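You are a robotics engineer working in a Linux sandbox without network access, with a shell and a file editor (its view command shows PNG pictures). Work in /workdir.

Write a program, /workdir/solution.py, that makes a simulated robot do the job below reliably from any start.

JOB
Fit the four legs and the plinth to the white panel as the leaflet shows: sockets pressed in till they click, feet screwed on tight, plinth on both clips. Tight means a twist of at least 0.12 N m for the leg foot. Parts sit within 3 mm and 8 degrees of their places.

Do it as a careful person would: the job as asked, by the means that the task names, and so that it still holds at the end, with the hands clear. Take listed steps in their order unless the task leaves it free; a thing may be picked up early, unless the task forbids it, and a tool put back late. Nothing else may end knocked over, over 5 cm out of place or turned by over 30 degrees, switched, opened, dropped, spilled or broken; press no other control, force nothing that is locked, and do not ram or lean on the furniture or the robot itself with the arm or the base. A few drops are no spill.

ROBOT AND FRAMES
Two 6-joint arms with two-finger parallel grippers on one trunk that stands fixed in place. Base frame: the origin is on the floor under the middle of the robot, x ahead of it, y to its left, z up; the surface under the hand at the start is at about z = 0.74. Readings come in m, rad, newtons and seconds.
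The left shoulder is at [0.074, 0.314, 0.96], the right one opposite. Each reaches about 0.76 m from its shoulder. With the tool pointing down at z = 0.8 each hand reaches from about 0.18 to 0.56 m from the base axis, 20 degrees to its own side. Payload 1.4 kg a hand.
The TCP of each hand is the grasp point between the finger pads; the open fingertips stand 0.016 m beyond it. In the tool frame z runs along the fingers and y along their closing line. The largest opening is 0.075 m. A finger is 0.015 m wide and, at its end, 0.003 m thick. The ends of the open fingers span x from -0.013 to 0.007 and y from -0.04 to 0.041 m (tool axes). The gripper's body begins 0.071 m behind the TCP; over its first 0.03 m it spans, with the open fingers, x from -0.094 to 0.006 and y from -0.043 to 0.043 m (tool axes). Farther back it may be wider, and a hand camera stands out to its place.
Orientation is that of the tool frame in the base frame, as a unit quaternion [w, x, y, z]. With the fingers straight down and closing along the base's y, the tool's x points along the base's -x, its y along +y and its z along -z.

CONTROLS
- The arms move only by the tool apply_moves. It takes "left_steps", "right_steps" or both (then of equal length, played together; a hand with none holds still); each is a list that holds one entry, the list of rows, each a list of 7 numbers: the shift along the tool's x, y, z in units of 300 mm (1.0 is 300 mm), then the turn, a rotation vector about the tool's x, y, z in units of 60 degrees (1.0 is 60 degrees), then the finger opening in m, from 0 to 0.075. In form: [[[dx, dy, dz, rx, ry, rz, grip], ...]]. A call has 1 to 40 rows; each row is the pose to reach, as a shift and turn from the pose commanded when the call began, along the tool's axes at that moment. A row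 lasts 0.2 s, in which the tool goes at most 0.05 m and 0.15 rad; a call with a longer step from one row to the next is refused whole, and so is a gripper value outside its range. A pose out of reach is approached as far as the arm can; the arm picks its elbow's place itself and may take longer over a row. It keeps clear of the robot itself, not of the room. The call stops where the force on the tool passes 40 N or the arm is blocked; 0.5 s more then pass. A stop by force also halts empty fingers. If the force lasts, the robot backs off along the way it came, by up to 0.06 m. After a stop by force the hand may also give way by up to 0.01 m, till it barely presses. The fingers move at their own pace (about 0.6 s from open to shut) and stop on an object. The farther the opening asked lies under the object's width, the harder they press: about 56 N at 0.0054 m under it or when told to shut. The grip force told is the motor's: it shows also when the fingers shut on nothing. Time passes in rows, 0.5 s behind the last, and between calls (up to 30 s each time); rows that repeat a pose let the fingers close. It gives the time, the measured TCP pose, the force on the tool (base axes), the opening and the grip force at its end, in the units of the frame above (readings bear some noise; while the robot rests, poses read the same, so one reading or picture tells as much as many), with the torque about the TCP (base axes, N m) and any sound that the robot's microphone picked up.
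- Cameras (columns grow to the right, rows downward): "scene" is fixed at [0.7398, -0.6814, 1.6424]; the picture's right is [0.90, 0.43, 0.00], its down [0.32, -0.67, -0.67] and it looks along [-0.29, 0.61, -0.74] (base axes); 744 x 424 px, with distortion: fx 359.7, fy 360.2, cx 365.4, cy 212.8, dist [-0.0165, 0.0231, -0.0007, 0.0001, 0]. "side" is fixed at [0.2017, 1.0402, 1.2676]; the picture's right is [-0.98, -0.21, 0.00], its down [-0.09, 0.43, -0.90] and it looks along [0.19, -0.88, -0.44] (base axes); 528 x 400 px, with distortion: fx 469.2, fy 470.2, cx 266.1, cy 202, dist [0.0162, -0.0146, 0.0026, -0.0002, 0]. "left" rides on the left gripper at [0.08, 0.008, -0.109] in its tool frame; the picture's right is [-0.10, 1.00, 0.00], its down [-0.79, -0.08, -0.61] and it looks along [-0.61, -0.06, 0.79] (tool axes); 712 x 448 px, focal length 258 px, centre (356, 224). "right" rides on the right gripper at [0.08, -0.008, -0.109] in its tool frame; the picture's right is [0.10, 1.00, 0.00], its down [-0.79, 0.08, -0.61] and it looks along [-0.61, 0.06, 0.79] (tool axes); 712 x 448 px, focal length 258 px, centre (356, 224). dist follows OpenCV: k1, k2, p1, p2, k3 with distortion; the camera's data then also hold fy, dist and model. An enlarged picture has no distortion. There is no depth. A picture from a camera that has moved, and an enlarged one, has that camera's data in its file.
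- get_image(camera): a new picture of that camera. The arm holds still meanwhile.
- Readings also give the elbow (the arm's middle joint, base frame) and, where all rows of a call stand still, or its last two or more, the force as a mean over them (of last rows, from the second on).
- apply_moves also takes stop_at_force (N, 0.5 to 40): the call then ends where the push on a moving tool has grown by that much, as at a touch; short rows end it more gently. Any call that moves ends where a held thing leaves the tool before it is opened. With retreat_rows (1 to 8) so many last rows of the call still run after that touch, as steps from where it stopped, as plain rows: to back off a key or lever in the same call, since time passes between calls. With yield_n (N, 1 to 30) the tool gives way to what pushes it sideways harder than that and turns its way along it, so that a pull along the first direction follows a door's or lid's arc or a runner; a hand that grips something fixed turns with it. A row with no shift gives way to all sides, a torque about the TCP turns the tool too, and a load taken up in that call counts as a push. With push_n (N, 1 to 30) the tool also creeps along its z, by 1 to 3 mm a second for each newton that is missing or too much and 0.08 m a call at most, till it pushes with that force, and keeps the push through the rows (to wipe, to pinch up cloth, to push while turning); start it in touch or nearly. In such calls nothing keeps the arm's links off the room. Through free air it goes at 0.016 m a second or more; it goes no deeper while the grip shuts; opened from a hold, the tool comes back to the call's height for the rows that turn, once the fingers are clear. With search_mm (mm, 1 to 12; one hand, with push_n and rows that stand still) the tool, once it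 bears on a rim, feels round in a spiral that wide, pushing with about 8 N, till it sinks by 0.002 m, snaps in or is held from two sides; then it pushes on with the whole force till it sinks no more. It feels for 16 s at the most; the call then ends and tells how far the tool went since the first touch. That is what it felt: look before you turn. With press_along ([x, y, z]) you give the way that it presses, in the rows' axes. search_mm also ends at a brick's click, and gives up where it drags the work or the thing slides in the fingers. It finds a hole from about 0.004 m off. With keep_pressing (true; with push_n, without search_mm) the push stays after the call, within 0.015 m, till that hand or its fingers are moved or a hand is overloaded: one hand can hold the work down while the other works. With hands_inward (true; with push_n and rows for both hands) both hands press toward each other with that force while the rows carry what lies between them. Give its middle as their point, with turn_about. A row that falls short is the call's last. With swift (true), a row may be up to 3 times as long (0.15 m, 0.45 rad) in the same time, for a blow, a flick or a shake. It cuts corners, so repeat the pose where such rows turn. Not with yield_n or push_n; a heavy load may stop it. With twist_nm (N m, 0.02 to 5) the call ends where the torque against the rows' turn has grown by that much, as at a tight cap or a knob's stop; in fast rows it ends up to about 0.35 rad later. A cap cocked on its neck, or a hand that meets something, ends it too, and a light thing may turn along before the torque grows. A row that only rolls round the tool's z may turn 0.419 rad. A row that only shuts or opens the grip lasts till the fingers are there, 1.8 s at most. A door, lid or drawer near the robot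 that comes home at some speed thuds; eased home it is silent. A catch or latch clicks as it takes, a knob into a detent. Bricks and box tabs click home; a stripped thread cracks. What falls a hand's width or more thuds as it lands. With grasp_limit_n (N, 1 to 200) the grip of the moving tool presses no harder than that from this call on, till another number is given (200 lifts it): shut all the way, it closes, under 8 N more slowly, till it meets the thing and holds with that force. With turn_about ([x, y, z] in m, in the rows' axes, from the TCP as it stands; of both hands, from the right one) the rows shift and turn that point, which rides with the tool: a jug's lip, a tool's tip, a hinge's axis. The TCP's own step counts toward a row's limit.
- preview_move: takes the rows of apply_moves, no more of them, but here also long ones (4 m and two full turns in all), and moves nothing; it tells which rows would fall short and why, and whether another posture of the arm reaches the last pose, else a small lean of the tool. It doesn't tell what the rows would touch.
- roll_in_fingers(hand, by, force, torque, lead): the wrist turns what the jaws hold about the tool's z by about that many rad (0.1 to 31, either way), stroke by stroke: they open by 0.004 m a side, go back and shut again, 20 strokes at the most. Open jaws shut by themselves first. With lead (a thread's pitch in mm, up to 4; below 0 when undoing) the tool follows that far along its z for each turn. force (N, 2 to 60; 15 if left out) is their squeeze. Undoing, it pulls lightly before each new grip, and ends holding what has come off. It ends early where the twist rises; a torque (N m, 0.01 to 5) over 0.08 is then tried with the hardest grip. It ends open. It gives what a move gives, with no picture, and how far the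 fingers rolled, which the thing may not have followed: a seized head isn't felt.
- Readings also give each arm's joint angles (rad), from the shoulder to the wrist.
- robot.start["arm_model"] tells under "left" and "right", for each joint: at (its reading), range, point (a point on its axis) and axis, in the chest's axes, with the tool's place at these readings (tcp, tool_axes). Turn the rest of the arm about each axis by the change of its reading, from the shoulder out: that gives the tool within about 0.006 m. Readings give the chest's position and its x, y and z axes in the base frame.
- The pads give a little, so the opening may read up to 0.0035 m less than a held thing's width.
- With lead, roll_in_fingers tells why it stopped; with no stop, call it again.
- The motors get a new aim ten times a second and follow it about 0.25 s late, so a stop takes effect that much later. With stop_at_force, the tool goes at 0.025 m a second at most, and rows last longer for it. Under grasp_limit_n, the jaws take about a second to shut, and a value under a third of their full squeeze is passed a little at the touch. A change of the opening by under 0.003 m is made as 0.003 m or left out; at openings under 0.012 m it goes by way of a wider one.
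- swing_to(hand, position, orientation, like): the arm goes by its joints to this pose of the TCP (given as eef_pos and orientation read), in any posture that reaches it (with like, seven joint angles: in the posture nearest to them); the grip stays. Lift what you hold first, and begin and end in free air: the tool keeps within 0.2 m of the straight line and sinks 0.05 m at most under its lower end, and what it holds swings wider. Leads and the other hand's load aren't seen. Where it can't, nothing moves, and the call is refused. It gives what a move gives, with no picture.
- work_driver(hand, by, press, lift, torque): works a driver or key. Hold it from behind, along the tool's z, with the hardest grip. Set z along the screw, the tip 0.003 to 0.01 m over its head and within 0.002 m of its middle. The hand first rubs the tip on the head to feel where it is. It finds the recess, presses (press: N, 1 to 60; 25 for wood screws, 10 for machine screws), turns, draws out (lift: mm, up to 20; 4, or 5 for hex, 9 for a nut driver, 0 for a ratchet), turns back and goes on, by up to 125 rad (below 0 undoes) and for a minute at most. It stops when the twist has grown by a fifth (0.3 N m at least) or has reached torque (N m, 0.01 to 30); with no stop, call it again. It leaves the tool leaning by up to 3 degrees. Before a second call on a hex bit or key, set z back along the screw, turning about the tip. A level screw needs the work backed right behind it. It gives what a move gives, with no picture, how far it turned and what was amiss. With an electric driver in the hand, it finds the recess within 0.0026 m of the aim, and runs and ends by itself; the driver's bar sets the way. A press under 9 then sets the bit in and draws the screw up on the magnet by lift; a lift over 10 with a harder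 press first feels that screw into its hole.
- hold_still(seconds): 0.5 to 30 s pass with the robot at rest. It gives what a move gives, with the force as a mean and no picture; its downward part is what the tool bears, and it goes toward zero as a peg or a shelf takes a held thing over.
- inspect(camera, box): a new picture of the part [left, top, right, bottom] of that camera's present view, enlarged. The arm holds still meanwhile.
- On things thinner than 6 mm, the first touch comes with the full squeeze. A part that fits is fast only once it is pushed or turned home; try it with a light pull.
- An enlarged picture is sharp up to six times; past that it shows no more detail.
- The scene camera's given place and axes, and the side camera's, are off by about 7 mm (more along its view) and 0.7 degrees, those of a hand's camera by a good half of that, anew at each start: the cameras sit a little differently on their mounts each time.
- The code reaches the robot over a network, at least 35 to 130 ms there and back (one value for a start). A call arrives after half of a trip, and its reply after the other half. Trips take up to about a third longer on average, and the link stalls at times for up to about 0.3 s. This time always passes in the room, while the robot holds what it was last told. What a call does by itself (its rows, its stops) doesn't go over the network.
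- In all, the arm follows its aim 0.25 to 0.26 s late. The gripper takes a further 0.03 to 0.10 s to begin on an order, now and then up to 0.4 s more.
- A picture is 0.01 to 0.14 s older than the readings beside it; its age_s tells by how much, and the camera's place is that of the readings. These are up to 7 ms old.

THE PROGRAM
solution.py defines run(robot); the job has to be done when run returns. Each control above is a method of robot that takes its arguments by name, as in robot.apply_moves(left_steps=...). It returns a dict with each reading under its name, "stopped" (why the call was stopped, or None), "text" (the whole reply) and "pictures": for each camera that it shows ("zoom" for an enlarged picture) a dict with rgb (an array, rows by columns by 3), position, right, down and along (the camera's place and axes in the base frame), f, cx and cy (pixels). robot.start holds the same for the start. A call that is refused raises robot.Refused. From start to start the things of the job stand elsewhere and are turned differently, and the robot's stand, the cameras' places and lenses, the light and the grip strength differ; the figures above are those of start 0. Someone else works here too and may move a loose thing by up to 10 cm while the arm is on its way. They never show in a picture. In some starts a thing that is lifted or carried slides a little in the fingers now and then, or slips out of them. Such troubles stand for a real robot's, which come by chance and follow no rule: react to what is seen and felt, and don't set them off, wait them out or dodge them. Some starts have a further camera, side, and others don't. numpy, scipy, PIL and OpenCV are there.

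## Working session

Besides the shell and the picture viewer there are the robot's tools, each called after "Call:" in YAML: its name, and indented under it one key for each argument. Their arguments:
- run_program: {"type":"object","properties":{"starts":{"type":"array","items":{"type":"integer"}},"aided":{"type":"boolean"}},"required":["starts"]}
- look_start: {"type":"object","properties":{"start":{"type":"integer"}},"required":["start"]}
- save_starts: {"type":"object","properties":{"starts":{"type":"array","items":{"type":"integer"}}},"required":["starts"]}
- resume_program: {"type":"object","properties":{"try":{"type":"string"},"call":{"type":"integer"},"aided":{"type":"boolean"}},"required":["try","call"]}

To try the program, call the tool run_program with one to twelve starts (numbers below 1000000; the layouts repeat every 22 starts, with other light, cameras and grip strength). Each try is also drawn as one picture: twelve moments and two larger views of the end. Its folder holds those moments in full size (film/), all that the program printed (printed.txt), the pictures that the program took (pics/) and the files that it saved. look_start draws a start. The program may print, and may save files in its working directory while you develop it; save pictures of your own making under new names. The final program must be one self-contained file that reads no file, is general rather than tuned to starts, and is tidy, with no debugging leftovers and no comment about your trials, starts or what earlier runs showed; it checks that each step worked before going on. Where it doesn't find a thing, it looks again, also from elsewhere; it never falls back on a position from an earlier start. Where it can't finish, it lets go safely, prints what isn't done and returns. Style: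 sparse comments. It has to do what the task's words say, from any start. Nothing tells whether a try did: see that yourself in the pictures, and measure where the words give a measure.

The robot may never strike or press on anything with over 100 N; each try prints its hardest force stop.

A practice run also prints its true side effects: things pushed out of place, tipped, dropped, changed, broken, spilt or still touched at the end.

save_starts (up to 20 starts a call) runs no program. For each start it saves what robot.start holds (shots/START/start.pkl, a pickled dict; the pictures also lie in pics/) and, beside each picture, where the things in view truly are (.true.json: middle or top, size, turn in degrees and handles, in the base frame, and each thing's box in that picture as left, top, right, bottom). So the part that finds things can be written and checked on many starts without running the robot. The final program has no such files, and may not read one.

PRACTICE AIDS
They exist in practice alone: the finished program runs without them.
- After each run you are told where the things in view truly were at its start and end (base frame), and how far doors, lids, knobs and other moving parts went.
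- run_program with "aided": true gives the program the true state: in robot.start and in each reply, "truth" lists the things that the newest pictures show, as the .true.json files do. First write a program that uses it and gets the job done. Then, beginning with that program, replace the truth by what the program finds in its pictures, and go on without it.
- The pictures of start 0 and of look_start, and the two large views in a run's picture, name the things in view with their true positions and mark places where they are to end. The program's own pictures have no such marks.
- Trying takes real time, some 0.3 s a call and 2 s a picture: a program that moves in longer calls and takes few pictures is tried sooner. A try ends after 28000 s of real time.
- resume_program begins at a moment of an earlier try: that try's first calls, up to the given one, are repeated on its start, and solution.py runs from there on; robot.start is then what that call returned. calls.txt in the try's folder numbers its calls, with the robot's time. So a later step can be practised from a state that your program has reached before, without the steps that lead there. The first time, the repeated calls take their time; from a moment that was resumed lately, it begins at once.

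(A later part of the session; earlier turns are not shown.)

```bash
cd /workdir/dev; cat p6_find.py p7_grasp.py
```

```text
# ---------------------------------------------------------------- finding things

PANEL_TOP = TABLE + 0.018


def square_grid(x, y):
    return np.stack(np.meshgrid(x, y, [0.0], indexing="ij"), -1)[:, :, 0]


def table_grid(pitch):
    return square_grid(np.arange(0.13, 0.82, pitch), np.arange(-0.78, 0.78, pitch))


def best_match(grid, layers, shapes, half, yaws):
    """Scores and yaws of the best match at each grid point; shapes(x, y) gives one kernel for each layer."""
    pitch = grid[1, 0, 0] - grid[0, 0, 0]
    u = square_grid(*[np.arange(-int(half / pitch), int(half / pitch) + 1) * pitch] * 2)
    scores = np.array([sum(cv2.filter2D(layer.astype(np.float32), -1, kernel * 1.0, borderType=cv2.BORDER_CONSTANT)
                           for layer, kernel in zip(layers, shapes(*np.moveaxis(u @ turn(Z * yaw), -1, 0)[:2])))
                       for yaw in yaws])
    return scores.max(0), np.asarray(yaws)[scores.argmax(0)]


def peaks(score, least, apart, most):
    tops = np.argwhere((score == ndimage.maximum_filter(score, 2 * apart + 1)) & (score > least))
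    return sorted(map(tuple, tops), key=lambda at: -score[at])[:most]


def share(mask):
    return mask / mask.sum()


def spot_panel(view):
    """The panel's rough pose: a white rectangle with a blue stripe."""
    grid = table_grid(0.005) + Z * PANEL_TOP
    rgb, ok = view.from_above(view.rgb, grid).astype(float), view.from_above(view.uncovered(), grid) > 0
    white = (rgb.min(2) > 0.72 * np.percentile(rgb.min(2)[ok], 98)) & ok
    blue = (rgb[..., 2] > 1.25 * rgb[..., 0] + 5) & ok

    def shapes(x, y):
        out = np.maximum(abs(x) - 0.135, abs(y) - 0.15)
        return np.where(out < 0, 1, -1 * (out < 0.04)), 20 * ((abs(x - 0.128) < 0.006) & (abs(y) < 0.15))

    layers = np.where(white, 1.0, -0.5) * ok, cv2.GaussianBlur(blue * 1.0, (0, 0), 3)
    score, yaw = best_match(grid, layers, shapes, 0.24, np.arange(-30, 31, 3) * DEG)
    at = np.unravel_index(score.argmax(), score.shape)
    return pose(grid[at], turn(Z * yaw[at]))


def sight_panel(arm, view, guess, rough):
    """Adds the panel, as this view shows it, to the arm's sightings."""
    seen = Body("panel", guess)
    reaches = ((30, 25, 18, 12) if rough else ()) + (12, 8, 5, 3, 2, 1.5)
    found, count, information = refine(seen, [view], [25, 25, 25, 5, 5, 5], reaches=reaches, step=7 * MM)
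    if found < 0.55 or count < 45:
        return False
    lever = np.eye(6)
    lever[:3, 3:] = np.cross(seen.T[:3, 3] - view.eye, np.eye(3))
    spread = np.linalg.inv(information + np.eye(6)) + lever @ np.diag(np.repeat([4e-4, 8e-4], 3) ** 2) @ lever.T
    arm.sightings.append((view.q, inv(view.T) @ seen.T, np.linalg.cholesky(np.linalg.inv(spread)).T))
    return True


BARE, DARK, LEAFY = 1, 2, 3


def tones(view):
    """The picture against the bare table's colour: lightness, greyness, and a class for each pixel."""
    grid = square_grid(np.arange(0.27, 0.7, 0.01), np.arange(-0.6, 0.6, 0.01)) + Z * TABLE
    table = np.log(view.from_above(view.rgb * view.uncovered()[..., None], grid).reshape(-1, 3) + 8.0)
    wood = table[(table[:, 0] - table[:, 2] > 0.27) & (table[:, 0] - table[:, 1] < 0.33)]
    wood = np.median(wood, 0) if len(wood) > 20 else np.log(WOOD * 0.8)
    r, g, b = np.moveaxis(np.log(view.rgb + np.float32(8)) - np.float32(wood), -1, 0)
    kind = np.where((g < -1.0) | (b - r > 0.28) & (g < 0.05), DARK, BARE)
    kind[(g - r > 0.12) & (2 * g - r - b > 0.02) & (g > -1.2)] = LEAFY
    return np.clip(np.stack([128 + 100 * g, 128 + 100 * (b - r), kind * view.uncovered()], -1), 0, 255).astype(np.uint8)


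class Survey:
    """What a set of views shows on the table."""

    def __init__(self, views):
        self.views, self.tones = views, [tones(view) for view in views]

    def hide(self, bodies):
        for view, image in zip(self.views, self.tones):
            image[..., 2] *= view.uncovered(bodies)

    def gather(self, grid):
        return np.moveaxis([view.from_above(image, grid) for view, image in zip(self.views, self.tones)], -1, 0)

    def filled(self, grid, kind):
        """In what share of the views the points are of this class."""
        classes = self.gather(grid)[2]
        return (classes == kind).sum(0) / np.maximum((classes > 0).sum(0), 2.3)

    def surface(self, grid):
        """Mean lightness and greyness at the points, from the views in which no part hides them."""
        light, grey, classes = self.gather(grid)
        bare = classes == BARE
        return [((layer - np.float32(128)) * bare).sum(0) / (bare.sum(0) + 0.3) / 100 for layer in (light, grey)]

    def classes_at(self, points):
        found = []
        for view, image in zip(self.views, self.tones):
            pixels, depth = view.project(points)
            ok = view.inside(pixels) & (depth > 0.03)
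            u, v = np.where(ok[:, None], pixels + 0.5, 0).astype(int).T
            found.append(image[v, u, 2] * ok)
        return np.array(found)

    def best_for(self, body):
        """The numbers of the views that show the body best."""
        shown = (self.classes_at(apply(body.T, body.points[::max(1, len(body.points) // 24)])) > 0).mean(1)
        worth = shown ** 3 / norm(body.middle - [view.eye for view in self.views])
        return [i for i in np.argsort(-worth)[:4] if worth[i] > 0.3]

    def fitted(self, body, others, doubt, reaches=(8, 5, 3, 1.5)):
        """Fits the body to the views that show it best; gives the share of its edges that were found."""
        views = [self.views[i] for i in self.best_for(body)]
        near = [other for other in others if norm(other.middle - body.middle) < 0.2 + other.radius]
        found, count, _ = refine(body, views, doubt, near, reaches, 1.0, 4 * MM)
        return found if count > 30 and len(views) > 1 else 0.0

    def blocks(self):
        grid = table_grid(0.004)
        light, grey = self.surface(grid + Z * (TABLE + 0.02))

        def shapes(x, y):
            out = np.maximum(abs(x), abs(y)) - 0.075
            return [share(out < 0) - share((out > 0) & (out < 0.016))]

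        warm = np.clip(0.5 * light - grey, 0, 0.25) * (grey < 0.1)
        score, yaw = best_match(grid, [warm], shapes, 0.13, np.arange(-45, 45, 3) * DEG)
        tops = sorted(peaks(score, 0.08, 35, 2), key=lambda at: at[1])
        return [Body(kind, pose(grid[at] + Z * TABLE, turn(Z * yaw[at])))
                for kind, at in zip(("high block", "block"), tops)]

    def leaflet(self, panel):
        grid = table_grid(0.004) + Z * TABLE
        _, grey, classes = self.gather(grid)
        paper = ((grey > 140) & (classes > 0)).sum(0) / np.maximum((classes > 0).sum(0), 1)
        paper[panel.distance(grid + 0.009 * Z) < 0.015] = 0

        def shapes(x, y):
            out = np.maximum(-x, abs(y) - 0.21)
            return [share((out < 0) & (x < 0.05)) - share((out > 0) & (out < 0.02) & (x < 0.03))]

        score, yaw = best_match(grid, [paper * (grid[..., 0] > panel.T[0, 3])], shapes, 0.25, np.arange(-20, 21, 2) * DEG)
        log("leaflet", score.max())
        return [Body("leaflet", pose(grid[at], turn(Z * yaw[at]))) for at in peaks(score, 0.35, 50, 1)]

    def plinth(self, others):
        grid = table_grid(0.004)

        def shapes(x, y):
            out = np.maximum(abs(x) - 0.008, abs(y) - 0.15)
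            return [share(out < 0) - 0.5 * share((out > 0.004) & (out < 0.025))]

        top = self.filled(grid + Z * (TABLE + 0.143), LEAFY) ** 2
        score, yaw = best_match(grid, [top], shapes, 0.18, np.arange(0, 180, 3) * DEG)
        for at in peaks(score, 0.2, 30, 2):
            sides = []
            for flip in (0, np.pi):
                T = pose(grid[at] + Z * (TABLE + 0.008), turn(Z * (yaw[at] + flip))) @ pose(-8 * MM * X)
                body = Body("plinth", T)
                for _ in range(2):
                    found = self.fitted(body, others, [15, 15, 6, 2, 2, 5], (15, 12, 8, 5, 3, 1.5))
                rails = apply(body.T, [(-7 * MM, y * MM, SLOT_HEIGHT * MM) for y in (-110, -90, 90, 110)])
                facing = [(view.eye - body.middle) @ body.T[:3, 0] < -0.1 for view in self.views]
                classes = self.classes_at(rails)[facing]
                sides.append(((classes == DARK).sum() / ((classes > 0).sum() + 4), found, body))
            _, found, body = max(sides, key=lambda side: side[0])
            if found > 0.3:
                return body
        return None

    def clips(self, others):
        grid, candidates = table_grid(0.002), []

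        def shapes(x, y):
            r, tab = np.hypot(x, y), (x > 0.02) & (x < 0.035) & (abs(y) < np.where(x > 0.031, 0.009, 0.003))
            return [share((abs(r - 0.0195) < 0.002) | tab) - 0.5 * share((abs(r - 0.0265) < 0.002) & ~tab)
                    - 0.5 * share(abs(r - 0.013) < 0.002)]

        for level in (TABLE, PANEL_TOP + 0.002):
            light, grey = self.surface(grid + Z * (level + CLIP_TOP * MM))
            pale = np.clip(light, -0.3, 0.6) + np.minimum(grey, 0.6 - grey)
            score, yaw = best_match(grid, [pale], shapes, 0.04, np.arange(0, 360, 12) * DEG)
            candidates += [(score[at], pose(grid[at] + Z * level, turn(Z * yaw[at])))
                           for at in peaks(score, 0.08, 12, 6)]
        fits = []
        for _, T in sorted(candidates, key=lambda c: -c[0])[:8]:
            body = Body("clip", T)
            fits.append((self.fitted(body, others, [5, 5, 3, 3, 3, 12], (4, 3, 2, 1.5)), body))
        return fits

    def dark_guesses(self):
        """Resting poses that fill the space which is dark in all views, likeliest first."""
        pitch = 0.006
        grid, guesses = table_grid(pitch), []
        hull = [self.filled(grid + Z * (TABLE + z), DARK) ** 3 for z in np.arange(0.003, 0.165, pitch)]
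        hull = np.pad(np.float32(hull), ((0, 4), (16, 16), (16, 16)))
        for kind in ("socket", "tube", "foot"):
            poses = resting_poses(kind)
            scores = np.zeros((len(poses), *grid.shape[:2]), np.float32)
            for T, score in zip(poses, scores):
                for points, sign in zip(inside_and_outside(kind), (1, -1)):
                    cells = np.round(apply(T, points) / pitch - [-16, -16, 0.5]).astype(int)
                    cells = cells[cells[:, 2] >= 0]
                    score += sign / len(cells) * sum(hull[k, i:i + len(score), j:j + score.shape[1]]
                                                     for i, j, k in cells)
            for i, j in peaks(scores.max(0), 0.22, 5, 14):
                near = np.s_[max(i - 2, 0):i + 3, max(j - 2, 0):j + 3]
                for T, score in zip(poses, scores):
                    weight = np.exp(40 * score[near])[..., None]
                    at = (grid[near] * weight).sum((0, 1)) / weight.sum() + Z * TABLE
                    if score[near].max() > 0.6 * scores[:, i, j].max():
                        guesses.append((score[near].max() + 0.2 * (lean(T) < 0.1), kind, nudged(T, at)))
        return [guess[1:] for guess in sorted(guesses, key=lambda guess: -guess[0])]

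    def dark_parts(self, others):
        fits = []
        for kind, T in self.dark_guesses():
            body = Body(kind, T)
            tried = [found for found, old in fits if norm(old.middle - body.middle) < 0.025]
            taken = any(found > 0.68 and old.distance(body.middle) < 0.015 for found, old in fits)
            if not taken and len(tried) < 50 and len(fits) < 400:
                fits.append((self.fitted(body, others, [8, 8, 4, 12, 12, 12]), body))
        return fits

    def overlap(self, body, ground):
        """The dark and the bare area that the body covers in a mean view, in square metres."""
        sunk = any(under.distance(apply(body.T, 8 * MM * Z)) < 0 for under in ground)
        body = Body(body.kind, body.T, body.solids[sunk:])
        areas, seen = np.zeros(4), 0.01
        for i in self.best_for(body):
            view = self.views[i]
            inner = cv2.erode(view.covered([body]), np.ones((3, 3), np.uint8))
            counts, depth = np.bincount(self.tones[i][..., 2][inner > 0], minlength=4), view.project(body.middle)[1]
            areas += counts * (depth / view.f) ** 2 * depth / norm(body.middle - view.eye)
            seen += counts[1:].sum() / max(counts.sum(), 1)
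        return areas[DARK] / seen, areas[BARE] / seen

    def bore_shows(self, T, others):
        """How much the views speak for a dark bore at the top end of a tube at T."""
        mouth = apply(T, ring(12) * 0.004 + TUBE_TOP * MM * Z)
        flank, votes = apply(T, np.outer(np.linspace(0.04, 0.086, 12), Z)), 0.0
        for view in self.views:
            facing = unit(view.eye - mouth[0]) @ T[:3, 2] - 0.3
            if facing > 0 and view.shows(np.vstack([mouth, flank]), others).all():
                dark, lit = (view.rgb[tuple(np.int32(view.project(points)[0] + 0.5).T[::-1])].mean(1) + 3
                             for points in (mouth, flank))
                votes += facing ** 2 * np.log(0.22 * np.median(lit) / np.percentile(dark, 20))
        return votes

    def parts(self, ground, fixed):
        """The loose parts on the table or the ground bodies, apart from the fixed ones."""
        self.hide(fixed)
        parts, ranked = [], []
        for found, body in self.dark_parts(ground + fixed):
            if found > 0.4:
                dark, bare = self.overlap(body, ground)
                ranked.append((max(dark - bare, 0) * found ** 2, body, dark > 2.3 * bare))
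        ranked += [(found * 1e-7, body, found > 0.5) for found, body in self.clips(ground + fixed)]
        for _, body, likely in sorted(ranked, key=lambda entry: -entry[0]):
            points = apply(body.T, inside_and_outside(body.kind)[0])
            if likely and all((other.distance(points) < 0).mean() < 0.1 for other in fixed + parts):
                body.found = self.fitted(body, ground + fixed + parts, [4, 4, 4, 6, 6, 6], (3, 1.5))
                if body.found > 0.4:
                    parts.append(body)
        for tube in (part for part in parts if part.kind == "tube" and lean(part.T) > 0.8):
            others = [body for body in ground + fixed + parts if body is not tube]
            tube.T = max(tube.T, tube.T @ pose(TUBE_TOP * MM * Z, turn(X * np.pi)), key=lambda T: self.bore_shows(T, others))
        return parts


RESTING_LEANS = {"socket": (0, 27, 103, 180), "tube": (0, 90), "foot": (0, 61, 90, 180), "clip": (0,)}


def resting(kind, tilt, heading):
    """The pose of a part that rests on the plane z = 0, with its middle over the origin."""
    body = Body(kind, pose(R=turn(Z * heading) @ turn(Y * tilt)))
    return nudged(body.T, -np.r_[body.middle[:2], apply(body.T, body.points)[:, 2].min()])


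@functools.cache
def resting_poses(kind):
    poses = []
    for tilt in RESTING_LEANS[kind]:
        levels = (0, 0.007, 0.018) if tilt == 0 else (0, 0.018) if tilt > 20 else (0,)
        for level, heading in itertools.product(levels, range(0, 360, 30 if tilt % 180 else 360)):
            poses.append(nudged(resting(kind, tilt * DEG, heading * DEG), Z * level))
    return poses


@functools.cache
def inside_and_outside(kind):
    body = Body(kind, pose())
    points = np.random.default_rng(0).uniform(body.points.min(0) - 0.014, body.points.max(0) + 0.014, (3000, 3))
    distance = body.distance(points)
    return points[distance < -MM][:60], points[(distance > 0.006) & (distance < 0.014)][:80]


# ---------------------------------------------------------------- choosing grasps

# Width between the fingers, height of the pinch on the part, how far beyond the TCP the pinch lies,
# and how far the part can slide without falling (mm).
GRIPS = {"socket": (43, 30, 5, 16), "tube": (34, 100, 0, 32), "foot": (51, 38, 3, 16), "clip": (42, 13, 9, 8),
         "plinth": (16, 131, 4, 16)}
FLAT = ("panel", "block", "high block", "robot")
AJAR = 0.018
# The last stations on the way to a grasp: back along the fingers, and up.
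APPROACH, FROM_THE_SIDE = ((0.03, 0), (0.03, 0.05)), ((0.025, 0), (0.05, 0))


@functools.cache
def grasps(kind):
    """Tool poses in the part's frame, and widths. The poses in one row hold the part alike."""
    width, height, beyond, _ = GRIPS[kind]

    def row(tilt, headings, x=0.0, width=width, y=0.0, height=height, beyond=beyond):
        return np.array([pose(np.array([x, y, height]) * MM, pointing(heading * DEG, tilt * DEG))
                         @ pose(np.array([2, 0, -beyond]) * MM) for heading in headings]), width * MM

    if kind == "clip":
        rows = [row(tilt, [heading], *((6.75, 55.5) if abs(heading) == 90 else ()))
                for tilt in (-25, 0, 20, 35, 42, 50) for heading in range(-180, 180, 15)]
        rows += [row(tilt, [heading], 6.75, 55.5) for tilt in (-42, -50) for heading in (-90, 90)]
        rows += [row(-46, [heading]) for heading in (-180, -150, -135, -45, -30, 0, 30, 45, 135, 150)]
        rows += [(pose(CLIP_TOP * MM * Z, turn(X * np.pi)) @ tools, width) for tools, width in rows]
        rows += [row(61, [heading], *((6.75, 55.5) if abs(heading) == 90 else ()), height=14.5, beyond=12)
                 for heading in range(-180, 180, 10)]
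    elif kind == "plinth":
        rows = [row(tilt, [90 * sign], 8, y=-back * sign) for sign in (1, -1)
                for tilt, back in ((0, 0), (20, 0), (33, 0), (40, 14), (45, 20), (52, 30), (60, 34))]
    else:
        rows = [row(tilt, range(0, 360, 10)) for tilt in [*range(-180, 180, 10), 15, 25, 35, 45, 55]]
    if kind == "tube":
        rows += [row(sign * tilt, range(0, 360, 10), height=height, beyond=8) for sign in (1, -1)
                 for height, tilts in ((108, range(40, 131, 10)), (63, range(60, 131, 15))) for tilt in tilts]
    points = np.vstack([solid.skin(4 * MM) for solid in SHAPES[kind]])

    def clear(tool, width):
        closing = [finger for more in (2, 8, 14, 20, 26) for finger in fingers(width + more * MM)]
        return Body("hand", tool, closing + HOUSING + CAMERA_ARM).distance(points).min() > 0

    rows = [(tools, width) for tools, width in rows if clear(tools[0], width)]
    return tuple(np.array(v) for v in zip(*rows))


def round_grasps(places, beyond):
    """Tool poses round a part's axis, 10 degrees apart: one row for each tilt and height."""
    return np.array([[pose(height * MM * Z, pointing(heading * DEG, tilt * DEG)) @ pose(np.array([2, 0, -beyond]) * MM)
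                      for heading in range(0, 360, 10)] for tilt, height in places])


TUBE_HOLDS = round_grasps(itertools.product((-70, -62, -54, -46, -40, 70), (60, 72, 84)), 7)
FOOT_TURNS = round_grasps([(tilt, 38) for tilt in (0, 8, 16, 24, 32, 40, 48, 56, 64, 72)], 4)


def backed(T, back, up=0.0):
    """Tool poses drawn back along the fingers and raised."""
    T = T.copy()
    T[..., :3, 3] += up * Z - back * T[..., :3, 2]
    return T


def ratings(arm, tools, widths, bodies, rises=(), reserve=0.0, approach=APPROACH):
    """How well the arm can come to each tool pose with open fingers, and rise from it; -inf where it can't."""
    q = arm.joints(np.array([backed(tools, *way) for way in [(0, 0), *approach, *((0, up) for up in rises)]]))
    spare, bend = slack(q).min(0), arm.bend(q).min(0) - reserve
    rating = np.full(spare.shape, -np.inf)
    able = (spare > 0.03) & (tools[..., 2, 2] < -0.3) & (bend > 0.19 - 0.75 * reserve)
    if able.any():
        q = q[:, able]
        cloud = arm_cloud(arm, q.reshape(-1, 6), np.tile(np.broadcast_to(widths, len(tools))[able.nonzero()[0]] + AJAR, len(q)))
        flat, loose = (clearance(*cloud, [body for body in bodies if (body.kind in FLAT) == low], enough, low)
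                       .reshape(len(q), -1).min(0) for low, enough in ((True, 0.005), (False, 0.013)))
        trunk = clearance(*cloud, FIXTURES[:1], 0.018, False).reshape(len(q), -1).min(0)
        tilt = np.arccos(np.minimum(-tools[able][:, 2, 2], 1))
        ease = np.minimum(spare[able] / 0.25, 1) - tilt - abs(q[0, :, 4:]) @ [0.6, 0.15] - 80 * (0.018 - trunk)
        ease -= 1.5 * np.maximum(0.4 - bend[able], 0) + 12 * np.maximum(0.19 - bend[able], 0)
        rating[able] = np.where((flat > MM) & (loose > 2 * MM), 150 * loose + 100 * flat + ease, -np.inf)
    return rating
```

```bash
cd /workdir/dev; sed -n 1,270p p8_job.py
```

```text
# ---------------------------------------------------------------- the table

PANEL_VIEWS = [(0, 18, 0.46), (45, 18, 0.4), (35, 40, 0.4), (0, 45, 0.47), (-35, 40, 0.4), (-50, 18, 0.4),
               (-80, 18, 0.36), (0, 10, 0.34), (80, 18, 0.36)]
TABLE_VIEWS = [(0.56, 0.1, 0), (0.34, 0.2, -20), (0.58, 0.28, 25), (0.3, 0.36, 0), (0.58, 0.42, -25),
               (0.3, 0.54, 20), (0.5, 0.56, 25), (0.42, 0.64, -20)]
COUNTS = {"socket": 4, "tube": 4, "clip": 2, "foot": 4, "plinth": 1}
SOCKET_LOW = -9.5
TUBE_LOW = SOCKET_LOW + SOCKET_FLOOR
# For each part: what it goes onto, its height over the panel when home, how far it slides there (mm).
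SEATS = {"socket": ("panel", SOCKET_LOW, -SOCKET_LOW),
         "tube": ("socket", TUBE_LOW, SOCKET_TOP - SOCKET_FLOOR),
         "clip": ("tube", SOCKET_LOW + SOCKET_TOP, TUBE_TOP + SOCKET_FLOOR - SOCKET_TOP),
         "foot": ("tube", TUBE_LOW + TUBE_TOP - STEM, STEM)}
THREAD, PLINTH_BACK = 0.012, 0.1006
LYING = {"socket": 103, "tube": 90, "foot": 61}


def joined(parts):
    """One body for the parts of a leg, the lowest first."""
    T = parts[0].T
    return Body("leg", T, [solid.lifted(part.T[2, 3] - T[2, 3]) for part in parts for solid in part.solids])


class Bench:
    """What is known of the table, and the ways to move over it."""

    def __init__(self, robot):
        self.arms = [Arm(robot, "left"), Arm(robot, "right")]
        self.panel, self.table, self.things = None, None, []
        self.legs = {hole: {} for hole in HOLES}
        self.surveys, self.tried, self.failed = 0, [], []

    def other(self, arm):
        return self.arms[arm is self.arms[0]]

    def home(self, kind, hole=None, over=0.0):
        place = PLINTH_BACK * X if kind == "plinth" else np.r_[hole, SEATS[kind][1]] * MM
        return self.panel.T @ pose(place + over * Z)

    def bodies(self, *but):
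        return [body for body in self.things if body not in but]

    def near(self, body):
        return [other for other in self.bodies(body) if other.kind not in ("rest", "leaflet", "unseen")
                and norm(other.middle - body.middle) < other.radius + body.radius + 0.17]

    def fitted(self):
        return [body for body in self.things if body.fitted]

    def unfitted(self):
        return [body for body in self.bodies(self.panel) if not body.fitted] + FIXTURES

    def wanted(self, kind):
        return COUNTS[kind] - sum(body.kind == kind for body in self.fitted())

    def loose(self, kind):
        parts = [body for body in self.things if body.kind == kind and not body.fitted]
        return sorted(parts, key=lambda part: -part.found)[:self.wanted(kind)]

    def around(self, arm, *but):
        other = self.other(arm)
        return self.bodies(arm.held, *but) + FIXTURES + as_obstacle(other, other.q, other.width)

    def travel(self, arm, q, grip=None):
        arm.take_aim()
        arm.follow(route(arm, q, self.around(arm)), 0.7 if arm.held else 1.0, grip)

    def park(self, arm):
        q = np.array([arm.sign * 0.75, -0.45, 0.25, -0.45, 0, 0])
        if abs(arm.q - q).max() > 0.1:
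            self.travel(arm, q)

    # Looking.

    def view(self, arm, target, aside, tilt, distance, *bodies):
        """A picture of the target, enlarged round the bodies if some are given; None if the arm can't get there."""
        q = lookout(arm, target, aside, tilt, distance, self.around(arm))
        if q is None:
            return None
        self.travel(arm, q, WIDEST)
        return self.close_up(arm, *bodies) if bodies else arm.look()

    def close_up(self, arm, *bodies):
        points = np.vstack([apply(body.T, body.points) for body in bodies])
        return arm.look(np.vstack([points + 0.012 * way for way in (X, -X, Y, -Y)]))

    def calibrate(self, arm):
        """Learns the arm's reading errors from views of the bare panel; gives those views."""
        views, movable, arm.sightings = [], self.panel is None, []
        for aside, tilt, distance in PANEL_VIEWS * 2:
            target = np.array([0.44, 0, PANEL_TOP]) if self.panel is None else self.panel.T[:3, 3]
            view = self.view(arm, target, aside, tilt, distance)
            if view is None:
                continue
            known = len(arm.sightings)
            if not (known and sight_panel(arm, view, self.panel.T, known < 4)
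                    or sight_panel(arm, view, spot_panel(view), True)):
                continue
            if self.panel is None:
                found = view.T @ arm.sightings[0][1]
                self.panel = Body("panel", pose([*found[:2, 3], PANEL_TOP], turn(Z * turn_of(found)[2])))
            arm.calibrate(self.panel, movable)
            views.append(view)
            if len(views) == len(PANEL_VIEWS):
                break
        if len(views) < 5:
            raise Trouble("the panel is not to be seen")
        for view in views:
            T = arm.truly(view.q)
            view.T, view.hidden = T @ arm.true_mount(), arm.own_bodies(T)
        return views

    def look_round(self):
        """Views of the whole table from both hands, from other angles each time."""
        views, swing = [], (1, -1, 0.3)[self.surveys % 3]
        for arm in self.arms:
            self.park(self.other(arm))
            if self.table is None:
                views += self.calibrate(arm)
            else:
                views += [self.view(arm, self.panel.T[:3, 3], aside, 18, 0.42) for aside in (-35, 35)]
            views += [self.view(arm, np.array([x, arm.sign * y, TABLE]), arm.sign * aside * swing, 10, 0.42)
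                      for x, y, aside in TABLE_VIEWS]
        self.park(self.arms[1])
        self.surveys += 1
        if self.table is None:
            self.table = self.panel.T.copy()
        return [view for view in views if view]

    def shift_panel(self, T):
        """Takes note that the panel, with all that is fitted to it, lies at T."""
        change = pose([*T[:2, 3], PANEL_TOP], turn(Z * turn_of(T)[2])) @ inv(self.panel.T)
        for body in self.fitted() + [self.panel]:
            body.T = change @ body.T

    def find_panel(self, views):
        """Finds the panel again in views of it."""
        fits = [(0.38, None)]
        for view in [None] + views[:3]:
            seen = Body("panel", self.panel.T if view is None else spot_panel(view))
            for reaches in ((25, 18, 12, 8), (8, 5, 3, 2, 1.5)):
                legs = [Body(part.kind, seen.T @ inv(self.panel.T) @ part.T) for part in self.fitted()]
                found, count, _ = refine(seen, views, [20, 20, 1, 0.3, 0.3, 5], legs + self.loose("plinth"), reaches, 1.0, 7 * MM)
            log("panel", "%.2f" % found, count, (gap(self.panel.T, seen.T) * 1e3).round(1))
            fits.append((found * (count > 60), seen.T))
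            if fits[-1][0] > 0.6:
                break
        T = max(fits, key=lambda fit: fit[0])[1]
        if T is None:
            raise Trouble("the panel is not to be seen")
        self.shift_panel(T)

    def on_table(self, body):
        x, y, z = apply(inv(self.table), body.middle)
        return -0.22 < x < 0.4 and abs(y) < 0.635

    def take_stock(self):
        """Finds all that stands on the table."""
        self.things = self.bodies(UNSEEN) + [UNSEEN]
        views = []
        for _ in range(2):
            views += self.look_round()
            survey = Survey(views)
            if self.surveys > 1:
                self.find_panel([views[i] for i in survey.best_for(self.panel)])
                self.check_legs(survey)
            fixed, ground = self.fitted(), [self.panel]
            ground += [body for body in self.things if "block" in body.kind] or survey.blocks()
            plinth = survey.plinth(ground[:1] + fixed) if self.wanted("plinth") else None
            boards = [plinth] if plinth else []
            boards += [body for body in self.things if body.kind == "rest"] or [Body("rest", body.T) for body in boards]
            parts = [part for part in survey.parts(ground, fixed + boards[:bool(plinth)]) if self.on_table(part)]
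            self.things = ground + fixed + boards + parts + survey.leaflet(self.panel) + [UNSEEN]
            log("stock", [(p.kind, round(float(p.found), 2), p.middle.round(3).tolist(), round(lean(p.T) / DEG)) for p in parts], plinth and plinth.middle)
            if all(len(self.loose(kind)) == self.wanted(kind) for kind in COUNTS):
                break
        self.things.remove(UNSEEN)

    def seated(self, survey, kind, hole):
        """A part of this kind that the survey shows in its seat; None if there is none."""
        others = [body for body in self.fitted() if body is not self.legs[hole].get(kind)] + [self.panel]
        for over, heading in itertools.product((0, THREAD) if kind == "foot" else (0,), range(0, 360, 360 - 340 * (kind == "clip"))):
            home = self.home(kind, hole, over)
            part = Body(kind, home @ pose(R=turn(Z * heading * DEG)))
            found = survey.fitted(part, others, [3, 3, 3, 3, 3, 10], (5, 3, 1.5))
            log("seated", kind, hole, heading, "%.2f" % found) if found > 0.3 or kind != "clip" else 0
            if found > 0.55 and norm(gap(home, part.T)[:3]) < 0.005 and lean(part.T) < 7 * DEG:
                return part
        return None

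    def check_legs(self, survey):
        """Strikes off the fitted parts that are gone, and takes over those that have dropped into their seats."""
        for (hole, leg), (kind, (under, _, _)) in itertools.product(self.legs.items(), SEATS.items()):
            possible = (under == "panel" or under in leg) and (kind != "clip" or hole in FAR)
            if kind not in leg:
                if part := possible and self.seated(survey, kind, hole):
                    leg[kind], part.fitted = part, True
                    self.things.append(part)
            elif not possible or kind != "clip" and np.subtract(*survey.overlap(leg[kind], [self.panel])) < 0:
                log("gone", kind, hole)
                self.things.remove(leg.pop(kind))

    def relook(self, arm, part):
        """Fits the part to a close view of it from where the hand is."""
        seen, view = Body(part.kind, part.T), self.close_up(arm, part)
        other = self.other(arm)
        view.hidden += as_obstacle(other, other.q, other.width)
        spreads = [4, 4, 1.5, 0.5, 0.5, 2] if part.fitted else [4, 4, 2, 4, 4, 5]
        found, count, _ = refine(seen, [view], hinged(seen, pose(seen.middle), spreads), self.near(part),
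                                 (7, 5, 3, 1.5, 1), vague=FAINT * (part.kind in ("foot", "plinth")))
        log("relook", part.kind, "%.2f" % found, count, (gap(part.T, seen.T) * 1e3).round(1))
        show(view, [seen], self.near(part), "relook")
        if found < 0.4 or count < 25:
            raise Lost(f"the {part.kind} is not where it was")
        part.T = seen.T

    def sight_leg(self, arm, part):
        """Finds how the leg that the part belongs to leans in its socket, if the hand's camera shows it."""
        leg = next(leg for leg in self.legs.values() if part in leg.values())
        tube, parts = leg["tube"], [leg[kind] for kind in ("tube", "foot") if kind in leg]
        seen = joined(parts)
        view = self.close_up(arm, seen)
        others = [body for body in self.near(tube) if body not in parts]
        found, count, _ = refine(seen, [view], hinged(seen, seen.T, [2.5, 2.5, 1.5, 2.5, 2.5, 0.1]), others,
                                 (12, 8, 5, 3, 1.5, 1), vague=FAINT)
        log("sight leg %.2f" % found, count, (gap(tube.T, seen.T) * 1e3).round(1))
        show(view, [Body("leg", seen.T, seen.solids)], others, "leg")
        if found > 0.45 and count > 25:
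            for one in parts[::-1]:
                one.T = seen.T @ pose((one.T[2, 3] - tube.T[2, 3]) * Z, inv(tube.T)[:3, :3] @ one.T[:3, :3])

    def measure(self, arm, part, stands, spreads, guesses=(), pieces=()):
        """Fits the part to views from the hand, each of which is first set right by the panel and its sockets."""
        other, views, own = self.other(arm), [], [part, *pieces]
        holes = [hole for hole in HOLES if self.legs[hole].get("socket", part) not in own]
        sockets = [self.legs[hole]["socket"] for hole in holes]
        frame = Body("panel", self.panel.T, SHAPES["panel"][:2] + [
            Round(SOCKET_LOW + low, SOCKET_LOW + high, radius, BLACK, at=hole) for hole in holes
            for low, high, radius in ((PEG, SOCKET_FLOOR, 27.9), (SOCKET_FLOOR, SOCKET_TOP, 21.45))])
        others = [body for body in self.near(self.panel) if body not in sockets + own]
        nearby = [socket for socket in sockets if part.distance(socket.middle) < 0.06]
        for heading, tilt, distance in stands:
            aside = (turn_of(self.panel.T)[2] - bearing(arm, part.middle)) / DEG - arm.sign * heading
            whole = self.view(arm, part.middle, aside, tilt, distance)
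            if whole is None:
                continue
            close, frame.T = self.close_up(arm, part, *nearby), self.panel.T
            for view in (whole, close):
                view.hidden += as_obstacle(other, other.q, other.width)
            found, count, _ = refine(frame, [whole, close], [3, 3, 2, 0.4, 0.4, 0.5], others + [part], (6, 4, 2.5, 1.5, 1))
            log("  anchor %.2f" % found, count, (gap(self.panel.T, frame.T) * 1e3).round(1))
            if found > 0.4 and count > 40:
                close.T = self.panel.T @ inv(frame.T) @ close.T
                views.append(close)
        others += sockets + [self.panel]
        reaches, vague = ((14, 10, 7, 5, 3, 1.5, 1), FAINT) if part.kind == "plinth" else ((5, 3, 1.5, 1), 0.0)

        def fit(T):
            body = Body(part.kind, T, part.solids)
            found, count, _ = refine(body, views, hinged(body, T, spreads), others, reaches, 0.2, vague=vague)
            return found * count + sum(support(body, view, others, SHADED) for view in views), found, count, body

        fits = [fit(T) for T in (part.T, *guesses)]
        for _ in range(3):
            _, found, count, seen = max(fits, key=lambda one: one[0])
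            fits.append(fit(seen.T))
        log("measure", part.kind, "%.2f" % found, count, (gap(part.T, seen.T) * 1e3).round(1), "first %.2f %d" % fits[0][1:3])
```

```bash
cd /workdir/dev; sed -n 271,520p p8_job.py
```

```text
        for view in views: show(view, [seen, frame.__class__("panel", self.panel.T, frame.solids)], [body for body in others if body not in sockets + [self.panel]], "measure")
        if found < 0.4 or count < 25:
            raise Trouble(f"the {part.kind} is not to be seen")
        part.T = seen.T

    # Planning.

    def doubts(self, arm, tools):
        """What to take off the ratings of tool poses like those that have failed."""
        return 0.8 * sum((norm(tools[..., :3, 3] - T[:3, 3]) < 0.03) & ((tools[..., :3, :3] * T[:3, :3]).sum((-2, -1)) > 2.9)
                         for culprit, T in self.failed if culprit is arm)

    def options(self, kind, T, rises, *but, reserve=0.0):
        """Ratings by arm, grasp and heading for a part at T."""
        tools, widths = grasps(kind)
        return np.array([ratings(arm, T @ tools, widths, self.bodies(*but) + FIXTURES, rises, reserve)
                         - self.doubts(arm, T @ tools) for arm in self.arms])

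    def grounded(self, part):
        """The part's pose, raised if it was measured to reach into the table or the panel."""
        floor = PANEL_TOP if self.panel.distance(np.r_[part.middle[:2], PANEL_TOP - 0.009]) < 0 else TABLE
        return nudged(part.T, np.clip(floor - apply(part.T, part.points)[:, 2].min(), 0, 0.006) * Z)

    def grip_rating(self, part, shift=0 * Z):
        return self.options(part.kind, nudged(self.grounded(part), shift), (0.035,), part).max()

    def spots(self, part):
        """A few free places to set the part down: between the arms, and near to each."""
        local = square_grid(np.arange(-0.155, 0.16, 0.02), np.arange(-0.54, 0.55, 0.02)).reshape(-1, 3)
        need = 0.035 if lean(part.T) < 0.8 else part.radius + 0.01
        out = (abs(local[:, :2]) - [0.135, 0.15]).max(1)
        holes = norm(local[:, None, :2] - np.array(HOLES) * MM).min(1)
        points = apply(self.panel.T, local - np.outer(out > 0, Z) * (PANEL_TOP - TABLE))
        room = np.min([body.distance(points + 0.01 * Z) for body in self.bodies(part, self.panel)], 0)
        free = (abs(out) > need - 0.008) & (holes > 0.035) & (room > need + 0.012)
        free &= apply(inv(self.table), points)[:, 0] - need > -0.195
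        points, cramped = points[free], np.maximum(0.1 - room[free], 0)
        reach = np.array([norm((points - arm.base)[:, :2]) for arm in self.arms])
        chosen = []
        for cost, most in ((reach.max(0), 5), (abs(reach[0] - 0.37), 2), (abs(reach[1] - 0.37), 2)):
            cost = cost + 1.5 * cramped + 0.1 * norm(points - part.middle)
            for _ in range(most):
                apart = np.all([norm(points - spot) > 0.05 for spot in chosen + [Z * 9]], 0)
                if apart.any():
                    chosen.append(points[apart][cost[apart].argmin()])
        return chosen

    def stopovers(self, part):
        """Poses in which the part can be left to be gripped anew."""
        poses = [resting(part.kind, 0, heading * DEG) for heading in range(0, 360, 30 if part.kind == "clip" else 360)]
        if lean(part.T) > 0.8 and part.kind != "clip":
            poses += [resting(part.kind, LYING[part.kind] * DEG, heading * DEG) for heading in range(0, 360, 45)]
        return [nudged(T, spot) for spot in self.spots(part) for T in poses]

    def plan(self, kind, end):
        """The part to take, the arm, the grasp and its width, and where to set the part down first (None if nowhere)."""
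        parts = self.loose(kind)
        if not parts:
            raise Lost(f"no {kind} is to be seen")
        for leeway in (0, 0.005):
            starts = [self.options(kind, nudged(self.grounded(part), leeway * Z), (0.035,), part) for part in parts]
            if np.isfinite(np.max(starts)):
                break
        best = (-np.inf,)

        def consider(part, start, target, value, stop):
            nonlocal best
            both = np.minimum(start.max(2), target) + 0.1 * (start.max(2) + target)
            side, k = np.unravel_index(both.argmax(), both.shape)
            if value(both.max()) > best[0]:
                best = value(both.max()), part, self.arms[side], k, start[side, k].argmax(), stop

        for part, start in zip(parts, starts):
            consider(part, start, end, lambda first: first, None)
        if best[0] < 2.3:
            part, start = max(zip(parts, starts), key=lambda pair: pair[1].max() - lean(pair[0].T))
            stops = self.stopovers(part)
            mids = np.array([self.options(kind, T, (0.035,), part).max(2) for T in stops])
            last = np.minimum(mids, end).max((1, 2))
            onward = np.maximum(last, [np.minimum(np.minimum(mids, mid).max((1, 2)), last).max() - 1 for mid in mids])
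            for T, mid, rest in zip(stops, mids, onward):
                consider(part, start, mid, lambda first: min(first, 1.2 * rest) + 0.1 * first - 1.5, T)
        if not np.isfinite(best[0]):
            raise Trouble(f"no {kind} can be brought to its place")
        _, part, arm, k, heading, stop = best
        log("plan", kind, "value %.2f" % best[0], arm.side, part.middle, "lean %.0f" % (lean(part.T) / DEG), "tilt %.0f" % (np.arccos(-grasps(kind)[0][k, 0, 2, 2]) / DEG), None if stop is None else stop[:3, 3])
        return part, arm, grasps(kind)[0][k, heading], grasps(kind)[1][k], stop

    def turned(self, arm, poses, rises, span=0):
        """That one of the poses of the held part which suits the arm best, turned about its axis if it is round."""
        headings = range(0, 360, 360 if arm.held.kind in ("clip", "plinth") else 10)
        poses = np.array([[T @ pose(R=turn(Z * heading * DEG)) for heading in headings] for T in poses])
        for leeway in (0, 0.005, 0.012):
            tools = backed(poses @ inv(arm.hold), 0, leeway)
            rating = ratings(arm, tools, arm.span, self.bodies(arm.held) + FIXTURES, rises)
            rating = ndimage.minimum_filter1d(rating, 2 * span + 1, mode="wrap")
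            if rating.size == 1 or np.isfinite(rating.max()):
                return poses[np.unravel_index(rating.argmax(), rating.shape)]
        raise Trouble(f"the {arm.held.kind} can't be brought there as it is held")

    # Taking and setting down.

    def opening(self, arm, part, T, width, approach):
        """The widest opening for the way to this grasp that leaves the fingers enough room."""
        q = arm.joints(np.array([backed(T, *way) for way in ((0, 0), *approach)]))
        openings = np.minimum(width + AJAR + np.array([0.014, 0.007, 0]), WIDEST)
        room = np.array([clearance(*arm_cloud(arm, q, opening), self.around(arm, part), 0.011).min() for opening in openings])
        return openings[(room > room[-1] - 0.5 * MM).argmax()]

    def take(self, arm, part, tool, width, approach=APPROACH, limit=FULL_GRIP):
        """Takes hold of the part with the tool at this pose in the part's frame."""
        T = part.T @ tool
        self.tried = [(arm, T)]
        self.travel(arm, arm.joints(backed(T, *approach[1])), self.opening(arm, part, T, width, approach))
        if not part.fitted:
            self.relook(arm, part)
        elif part.kind in ("tube", "foot"):
            self.sight_leg(arm, part)
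        else:
            with contextlib.suppress(Lost):
                self.relook(arm, part)
        T, arm.span, arm.way_out = part.T @ tool, width, approach
        arm.glide(backed(T, *approach[0]), 0.5)
        arm.correct(backed(T, *approach[0]), [0.007, 0.003, 0.007])
        arm.glide(T, 0.25)
        if norm(gap(T, arm.T)[:3]) > 0.013:
            raise Trouble(f"the fingers don't get round the {part.kind}")
        arm.correct(T, [0.004, 0.003, 0.006], 2)
        log("grasp miss", (gap(T, arm.T) * 1e3).round(1), "open %.3f" % arm.width)
        arm.work_fingers(0.0, limit)
        log("  width", arm.width, width)
        if not -0.005 < arm.width - width < 0.003:
            raise Lost(f"the fingers missed the {part.kind}")
        arm.held, arm.hold = part, inv(tool)

    def check_hold(self, arm, *ahead):
        """Measures how the part lies in the fingers; gives the picture, which also shows the bodies ahead."""
        part, hand = arm.held, arm.T
        if arm.width < arm.span - 0.012:
            arm.held = None
            raise Slipped(f"the {part.kind} slipped out of the fingers")
        part.T = held = hand @ arm.hold
        down = hand[2, 1] * hand[:3, 1] - Z
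        slides = [nudged(held, drop * down) for drop in np.arange(0, GRIPS[part.kind][3] + 1, 8) * MM]
        view = self.close_up(arm, part, Body(part.kind, slides[-1]), *ahead)
        others, vague = self.near(part), SHADED if part.kind == "clip" else FAINT
        rough, fine = ([6, 2, 6, 2, 10, 3], (6, 3)), ([3, 1, 3, 2, 4, 3], (2, 1, 0.6, 0.5))
        fits = [(-15, held)]
        for k, change in enumerate(np.random.default_rng(0).normal(size=(48, 6)) * [4 * MM, 0, 4 * MM, 0.035, 0.1, 0.05]):
            change = change * np.repeat([k > 0, k % 2], 3)
            part.T = hand @ pose(change[:3], turn(change[3:])) @ inv(hand) @ slides[k // 4 % len(slides) * (k % 4 > 1)]
            for spreads, reaches in (rough, fine)[k % 3 == 2:]:
                refine(part, [view], hinged(part, hand, spreads), others, reaches, step=1.5 * MM, vague=vague)
            fits.append((support(part, view, others, vague) - norm(gap(held, part.T) * np.repeat([500, 80], 3)), part.T))
        score, part.T = max(fits, key=lambda fit: fit[0])
        log("hold", "%.0f %.0f" % (fits[1][0], score), (gap(held, part.T) * 1e3).round(1))
        arm.hold = inv(hand) @ part.T
        show(view, [part], self.near(part), "hold", (hand, held))
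        return view

    def let_go(self, arm):
        """Opens the fingers and draws the hand back the way it came."""
        if arm.held and not arm.held.fitted:
            arm.held.T = arm.T @ arm.hold
        arm.held, arm.load = None, 0.0
        arm.work_fingers(min(max(arm.span, arm.width - 0.01) + AJAR, WIDEST))
        T, stations, arm.way_out = arm.T, arm.way_out, ()
        for station, speed in zip(stations, (0.3, 0.5)):
            if slack(arm.joints(backed(T, *station))) > -0.05:
                arm.glide(backed(T, *station), speed)

    def set_down(self, arm, *poses):
        part, T = arm.held, self.turned(arm, poses, (0.035,))
        self.travel(arm, arm.joints(nudged(T, 0.035 * Z) @ inv(arm.hold)))
        self.check_hold(arm)
        arm.glide(nudged(T, 0.006 * Z) @ inv(arm.hold), 0.3)
        arm.lower(T[2, 3] - 0.003)
        log("set down", (arm.tip - T[:3, 3]) * 1e3)
        self.let_go(arm)

    def plan_rake(self, clip):
        """The hand, its pose with the shut fingers in the ring, and the shift that makes the clip easier to grip."""
        T, bodies = self.grounded(clip), self.bodies(clip) + FIXTURES
        ring_middle, best, plan = apply(T, CLIP_TOP / 2 * MM * Z), max(self.grip_rating(clip) + 1, 0), None
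        for arm, aside, length in itertools.product(self.arms, range(-50, 51, 25), (0.03, 0.05, 0.07)):
            heading = bearing(arm, ring_middle)
            shift = -length * turn(Z * (heading + aside * DEG)) @ X
            swept = np.array([apply(nudged(T, t * shift), clip.points) for t in (0.5, 1)])
            if abs(T[2, 2]) > 0.9 and clearance(swept, 0.0, bodies, 0.01, False).min() > 0.006:
                tools = np.array([[pose(ring_middle, pointing(heading, tilt * DEG) @ turn(Z * roll * DEG)) @ pose(-0.018 * Z)]
                                  for tilt in (20, 35, 42, 48, 55) for roll in (-90, 0, 90)])
                rating = np.minimum(*(ratings(arm, at, -0.016, bodies, (0.035,)) for at in (tools, pose(shift) @ tools)))
                value = min(rating.max(), self.grip_rating(clip, shift)) + 0.1 * rating.max() - 3 * length
                if value > best:
                    best, plan = value, (arm, tools[rating.argmax(), 0], shift)
        log("rake", "%.2f" % best, plan and (plan[0].side, "tilt %.0f" % (np.arccos(-plan[1][2, 2]) / DEG), plan[2]))
        return plan

    def rake(self, clip, arm, T, shift):
        self.park(self.other(arm))
        self.park(arm)
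        arm.work_fingers(0.0)
        self.travel(arm, arm.joints(backed(T, *APPROACH[1])))
        planned = clip.middle
        self.relook(arm, clip)
        T = nudged(T, clip.middle - planned)
        for back in (0.03, 0):
            arm.glide(backed(T, back), 0.25)
            arm.correct(backed(T, back), 0.004)
        T, clip.T = nudged(T, shift + 0.005 * unit(shift)), nudged(clip.T, shift)
        arm.glide(T, 0.15)
        log("raked", (gap(T, arm.T) * 1e3).round(1), arm.force)
        arm.glide(backed(T, 0, 0.035), 0.25)
        arm.glide(backed(T, *APPROACH[1]))
        self.relook(arm, clip)
        self.park(arm)

    def fetch(self, kind, end):
        """Gets a part of this kind into a hand that can bring it to its place, by way of stopovers if need be."""
        for _ in range(6):
            clips = self.loose(kind) if kind == "clip" else []
            if clips and max(map(self.grip_rating, clips)) < 0.5 and (way := self.plan_rake(clips[0])):
                self.rake(clips[0], *way)
                continue
            part, arm, tool, width, stop = self.plan(kind, end)
            self.park(self.other(arm))
            self.take(arm, part, tool, width)
            arm.rise(0.035)
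            self.check_hold(arm)
            if stop is None:
                return arm
            self.set_down(arm, stop)
            self.relook(arm, part)
        raise Trouble(f"the {kind} can't be gripped as it has to be")
```

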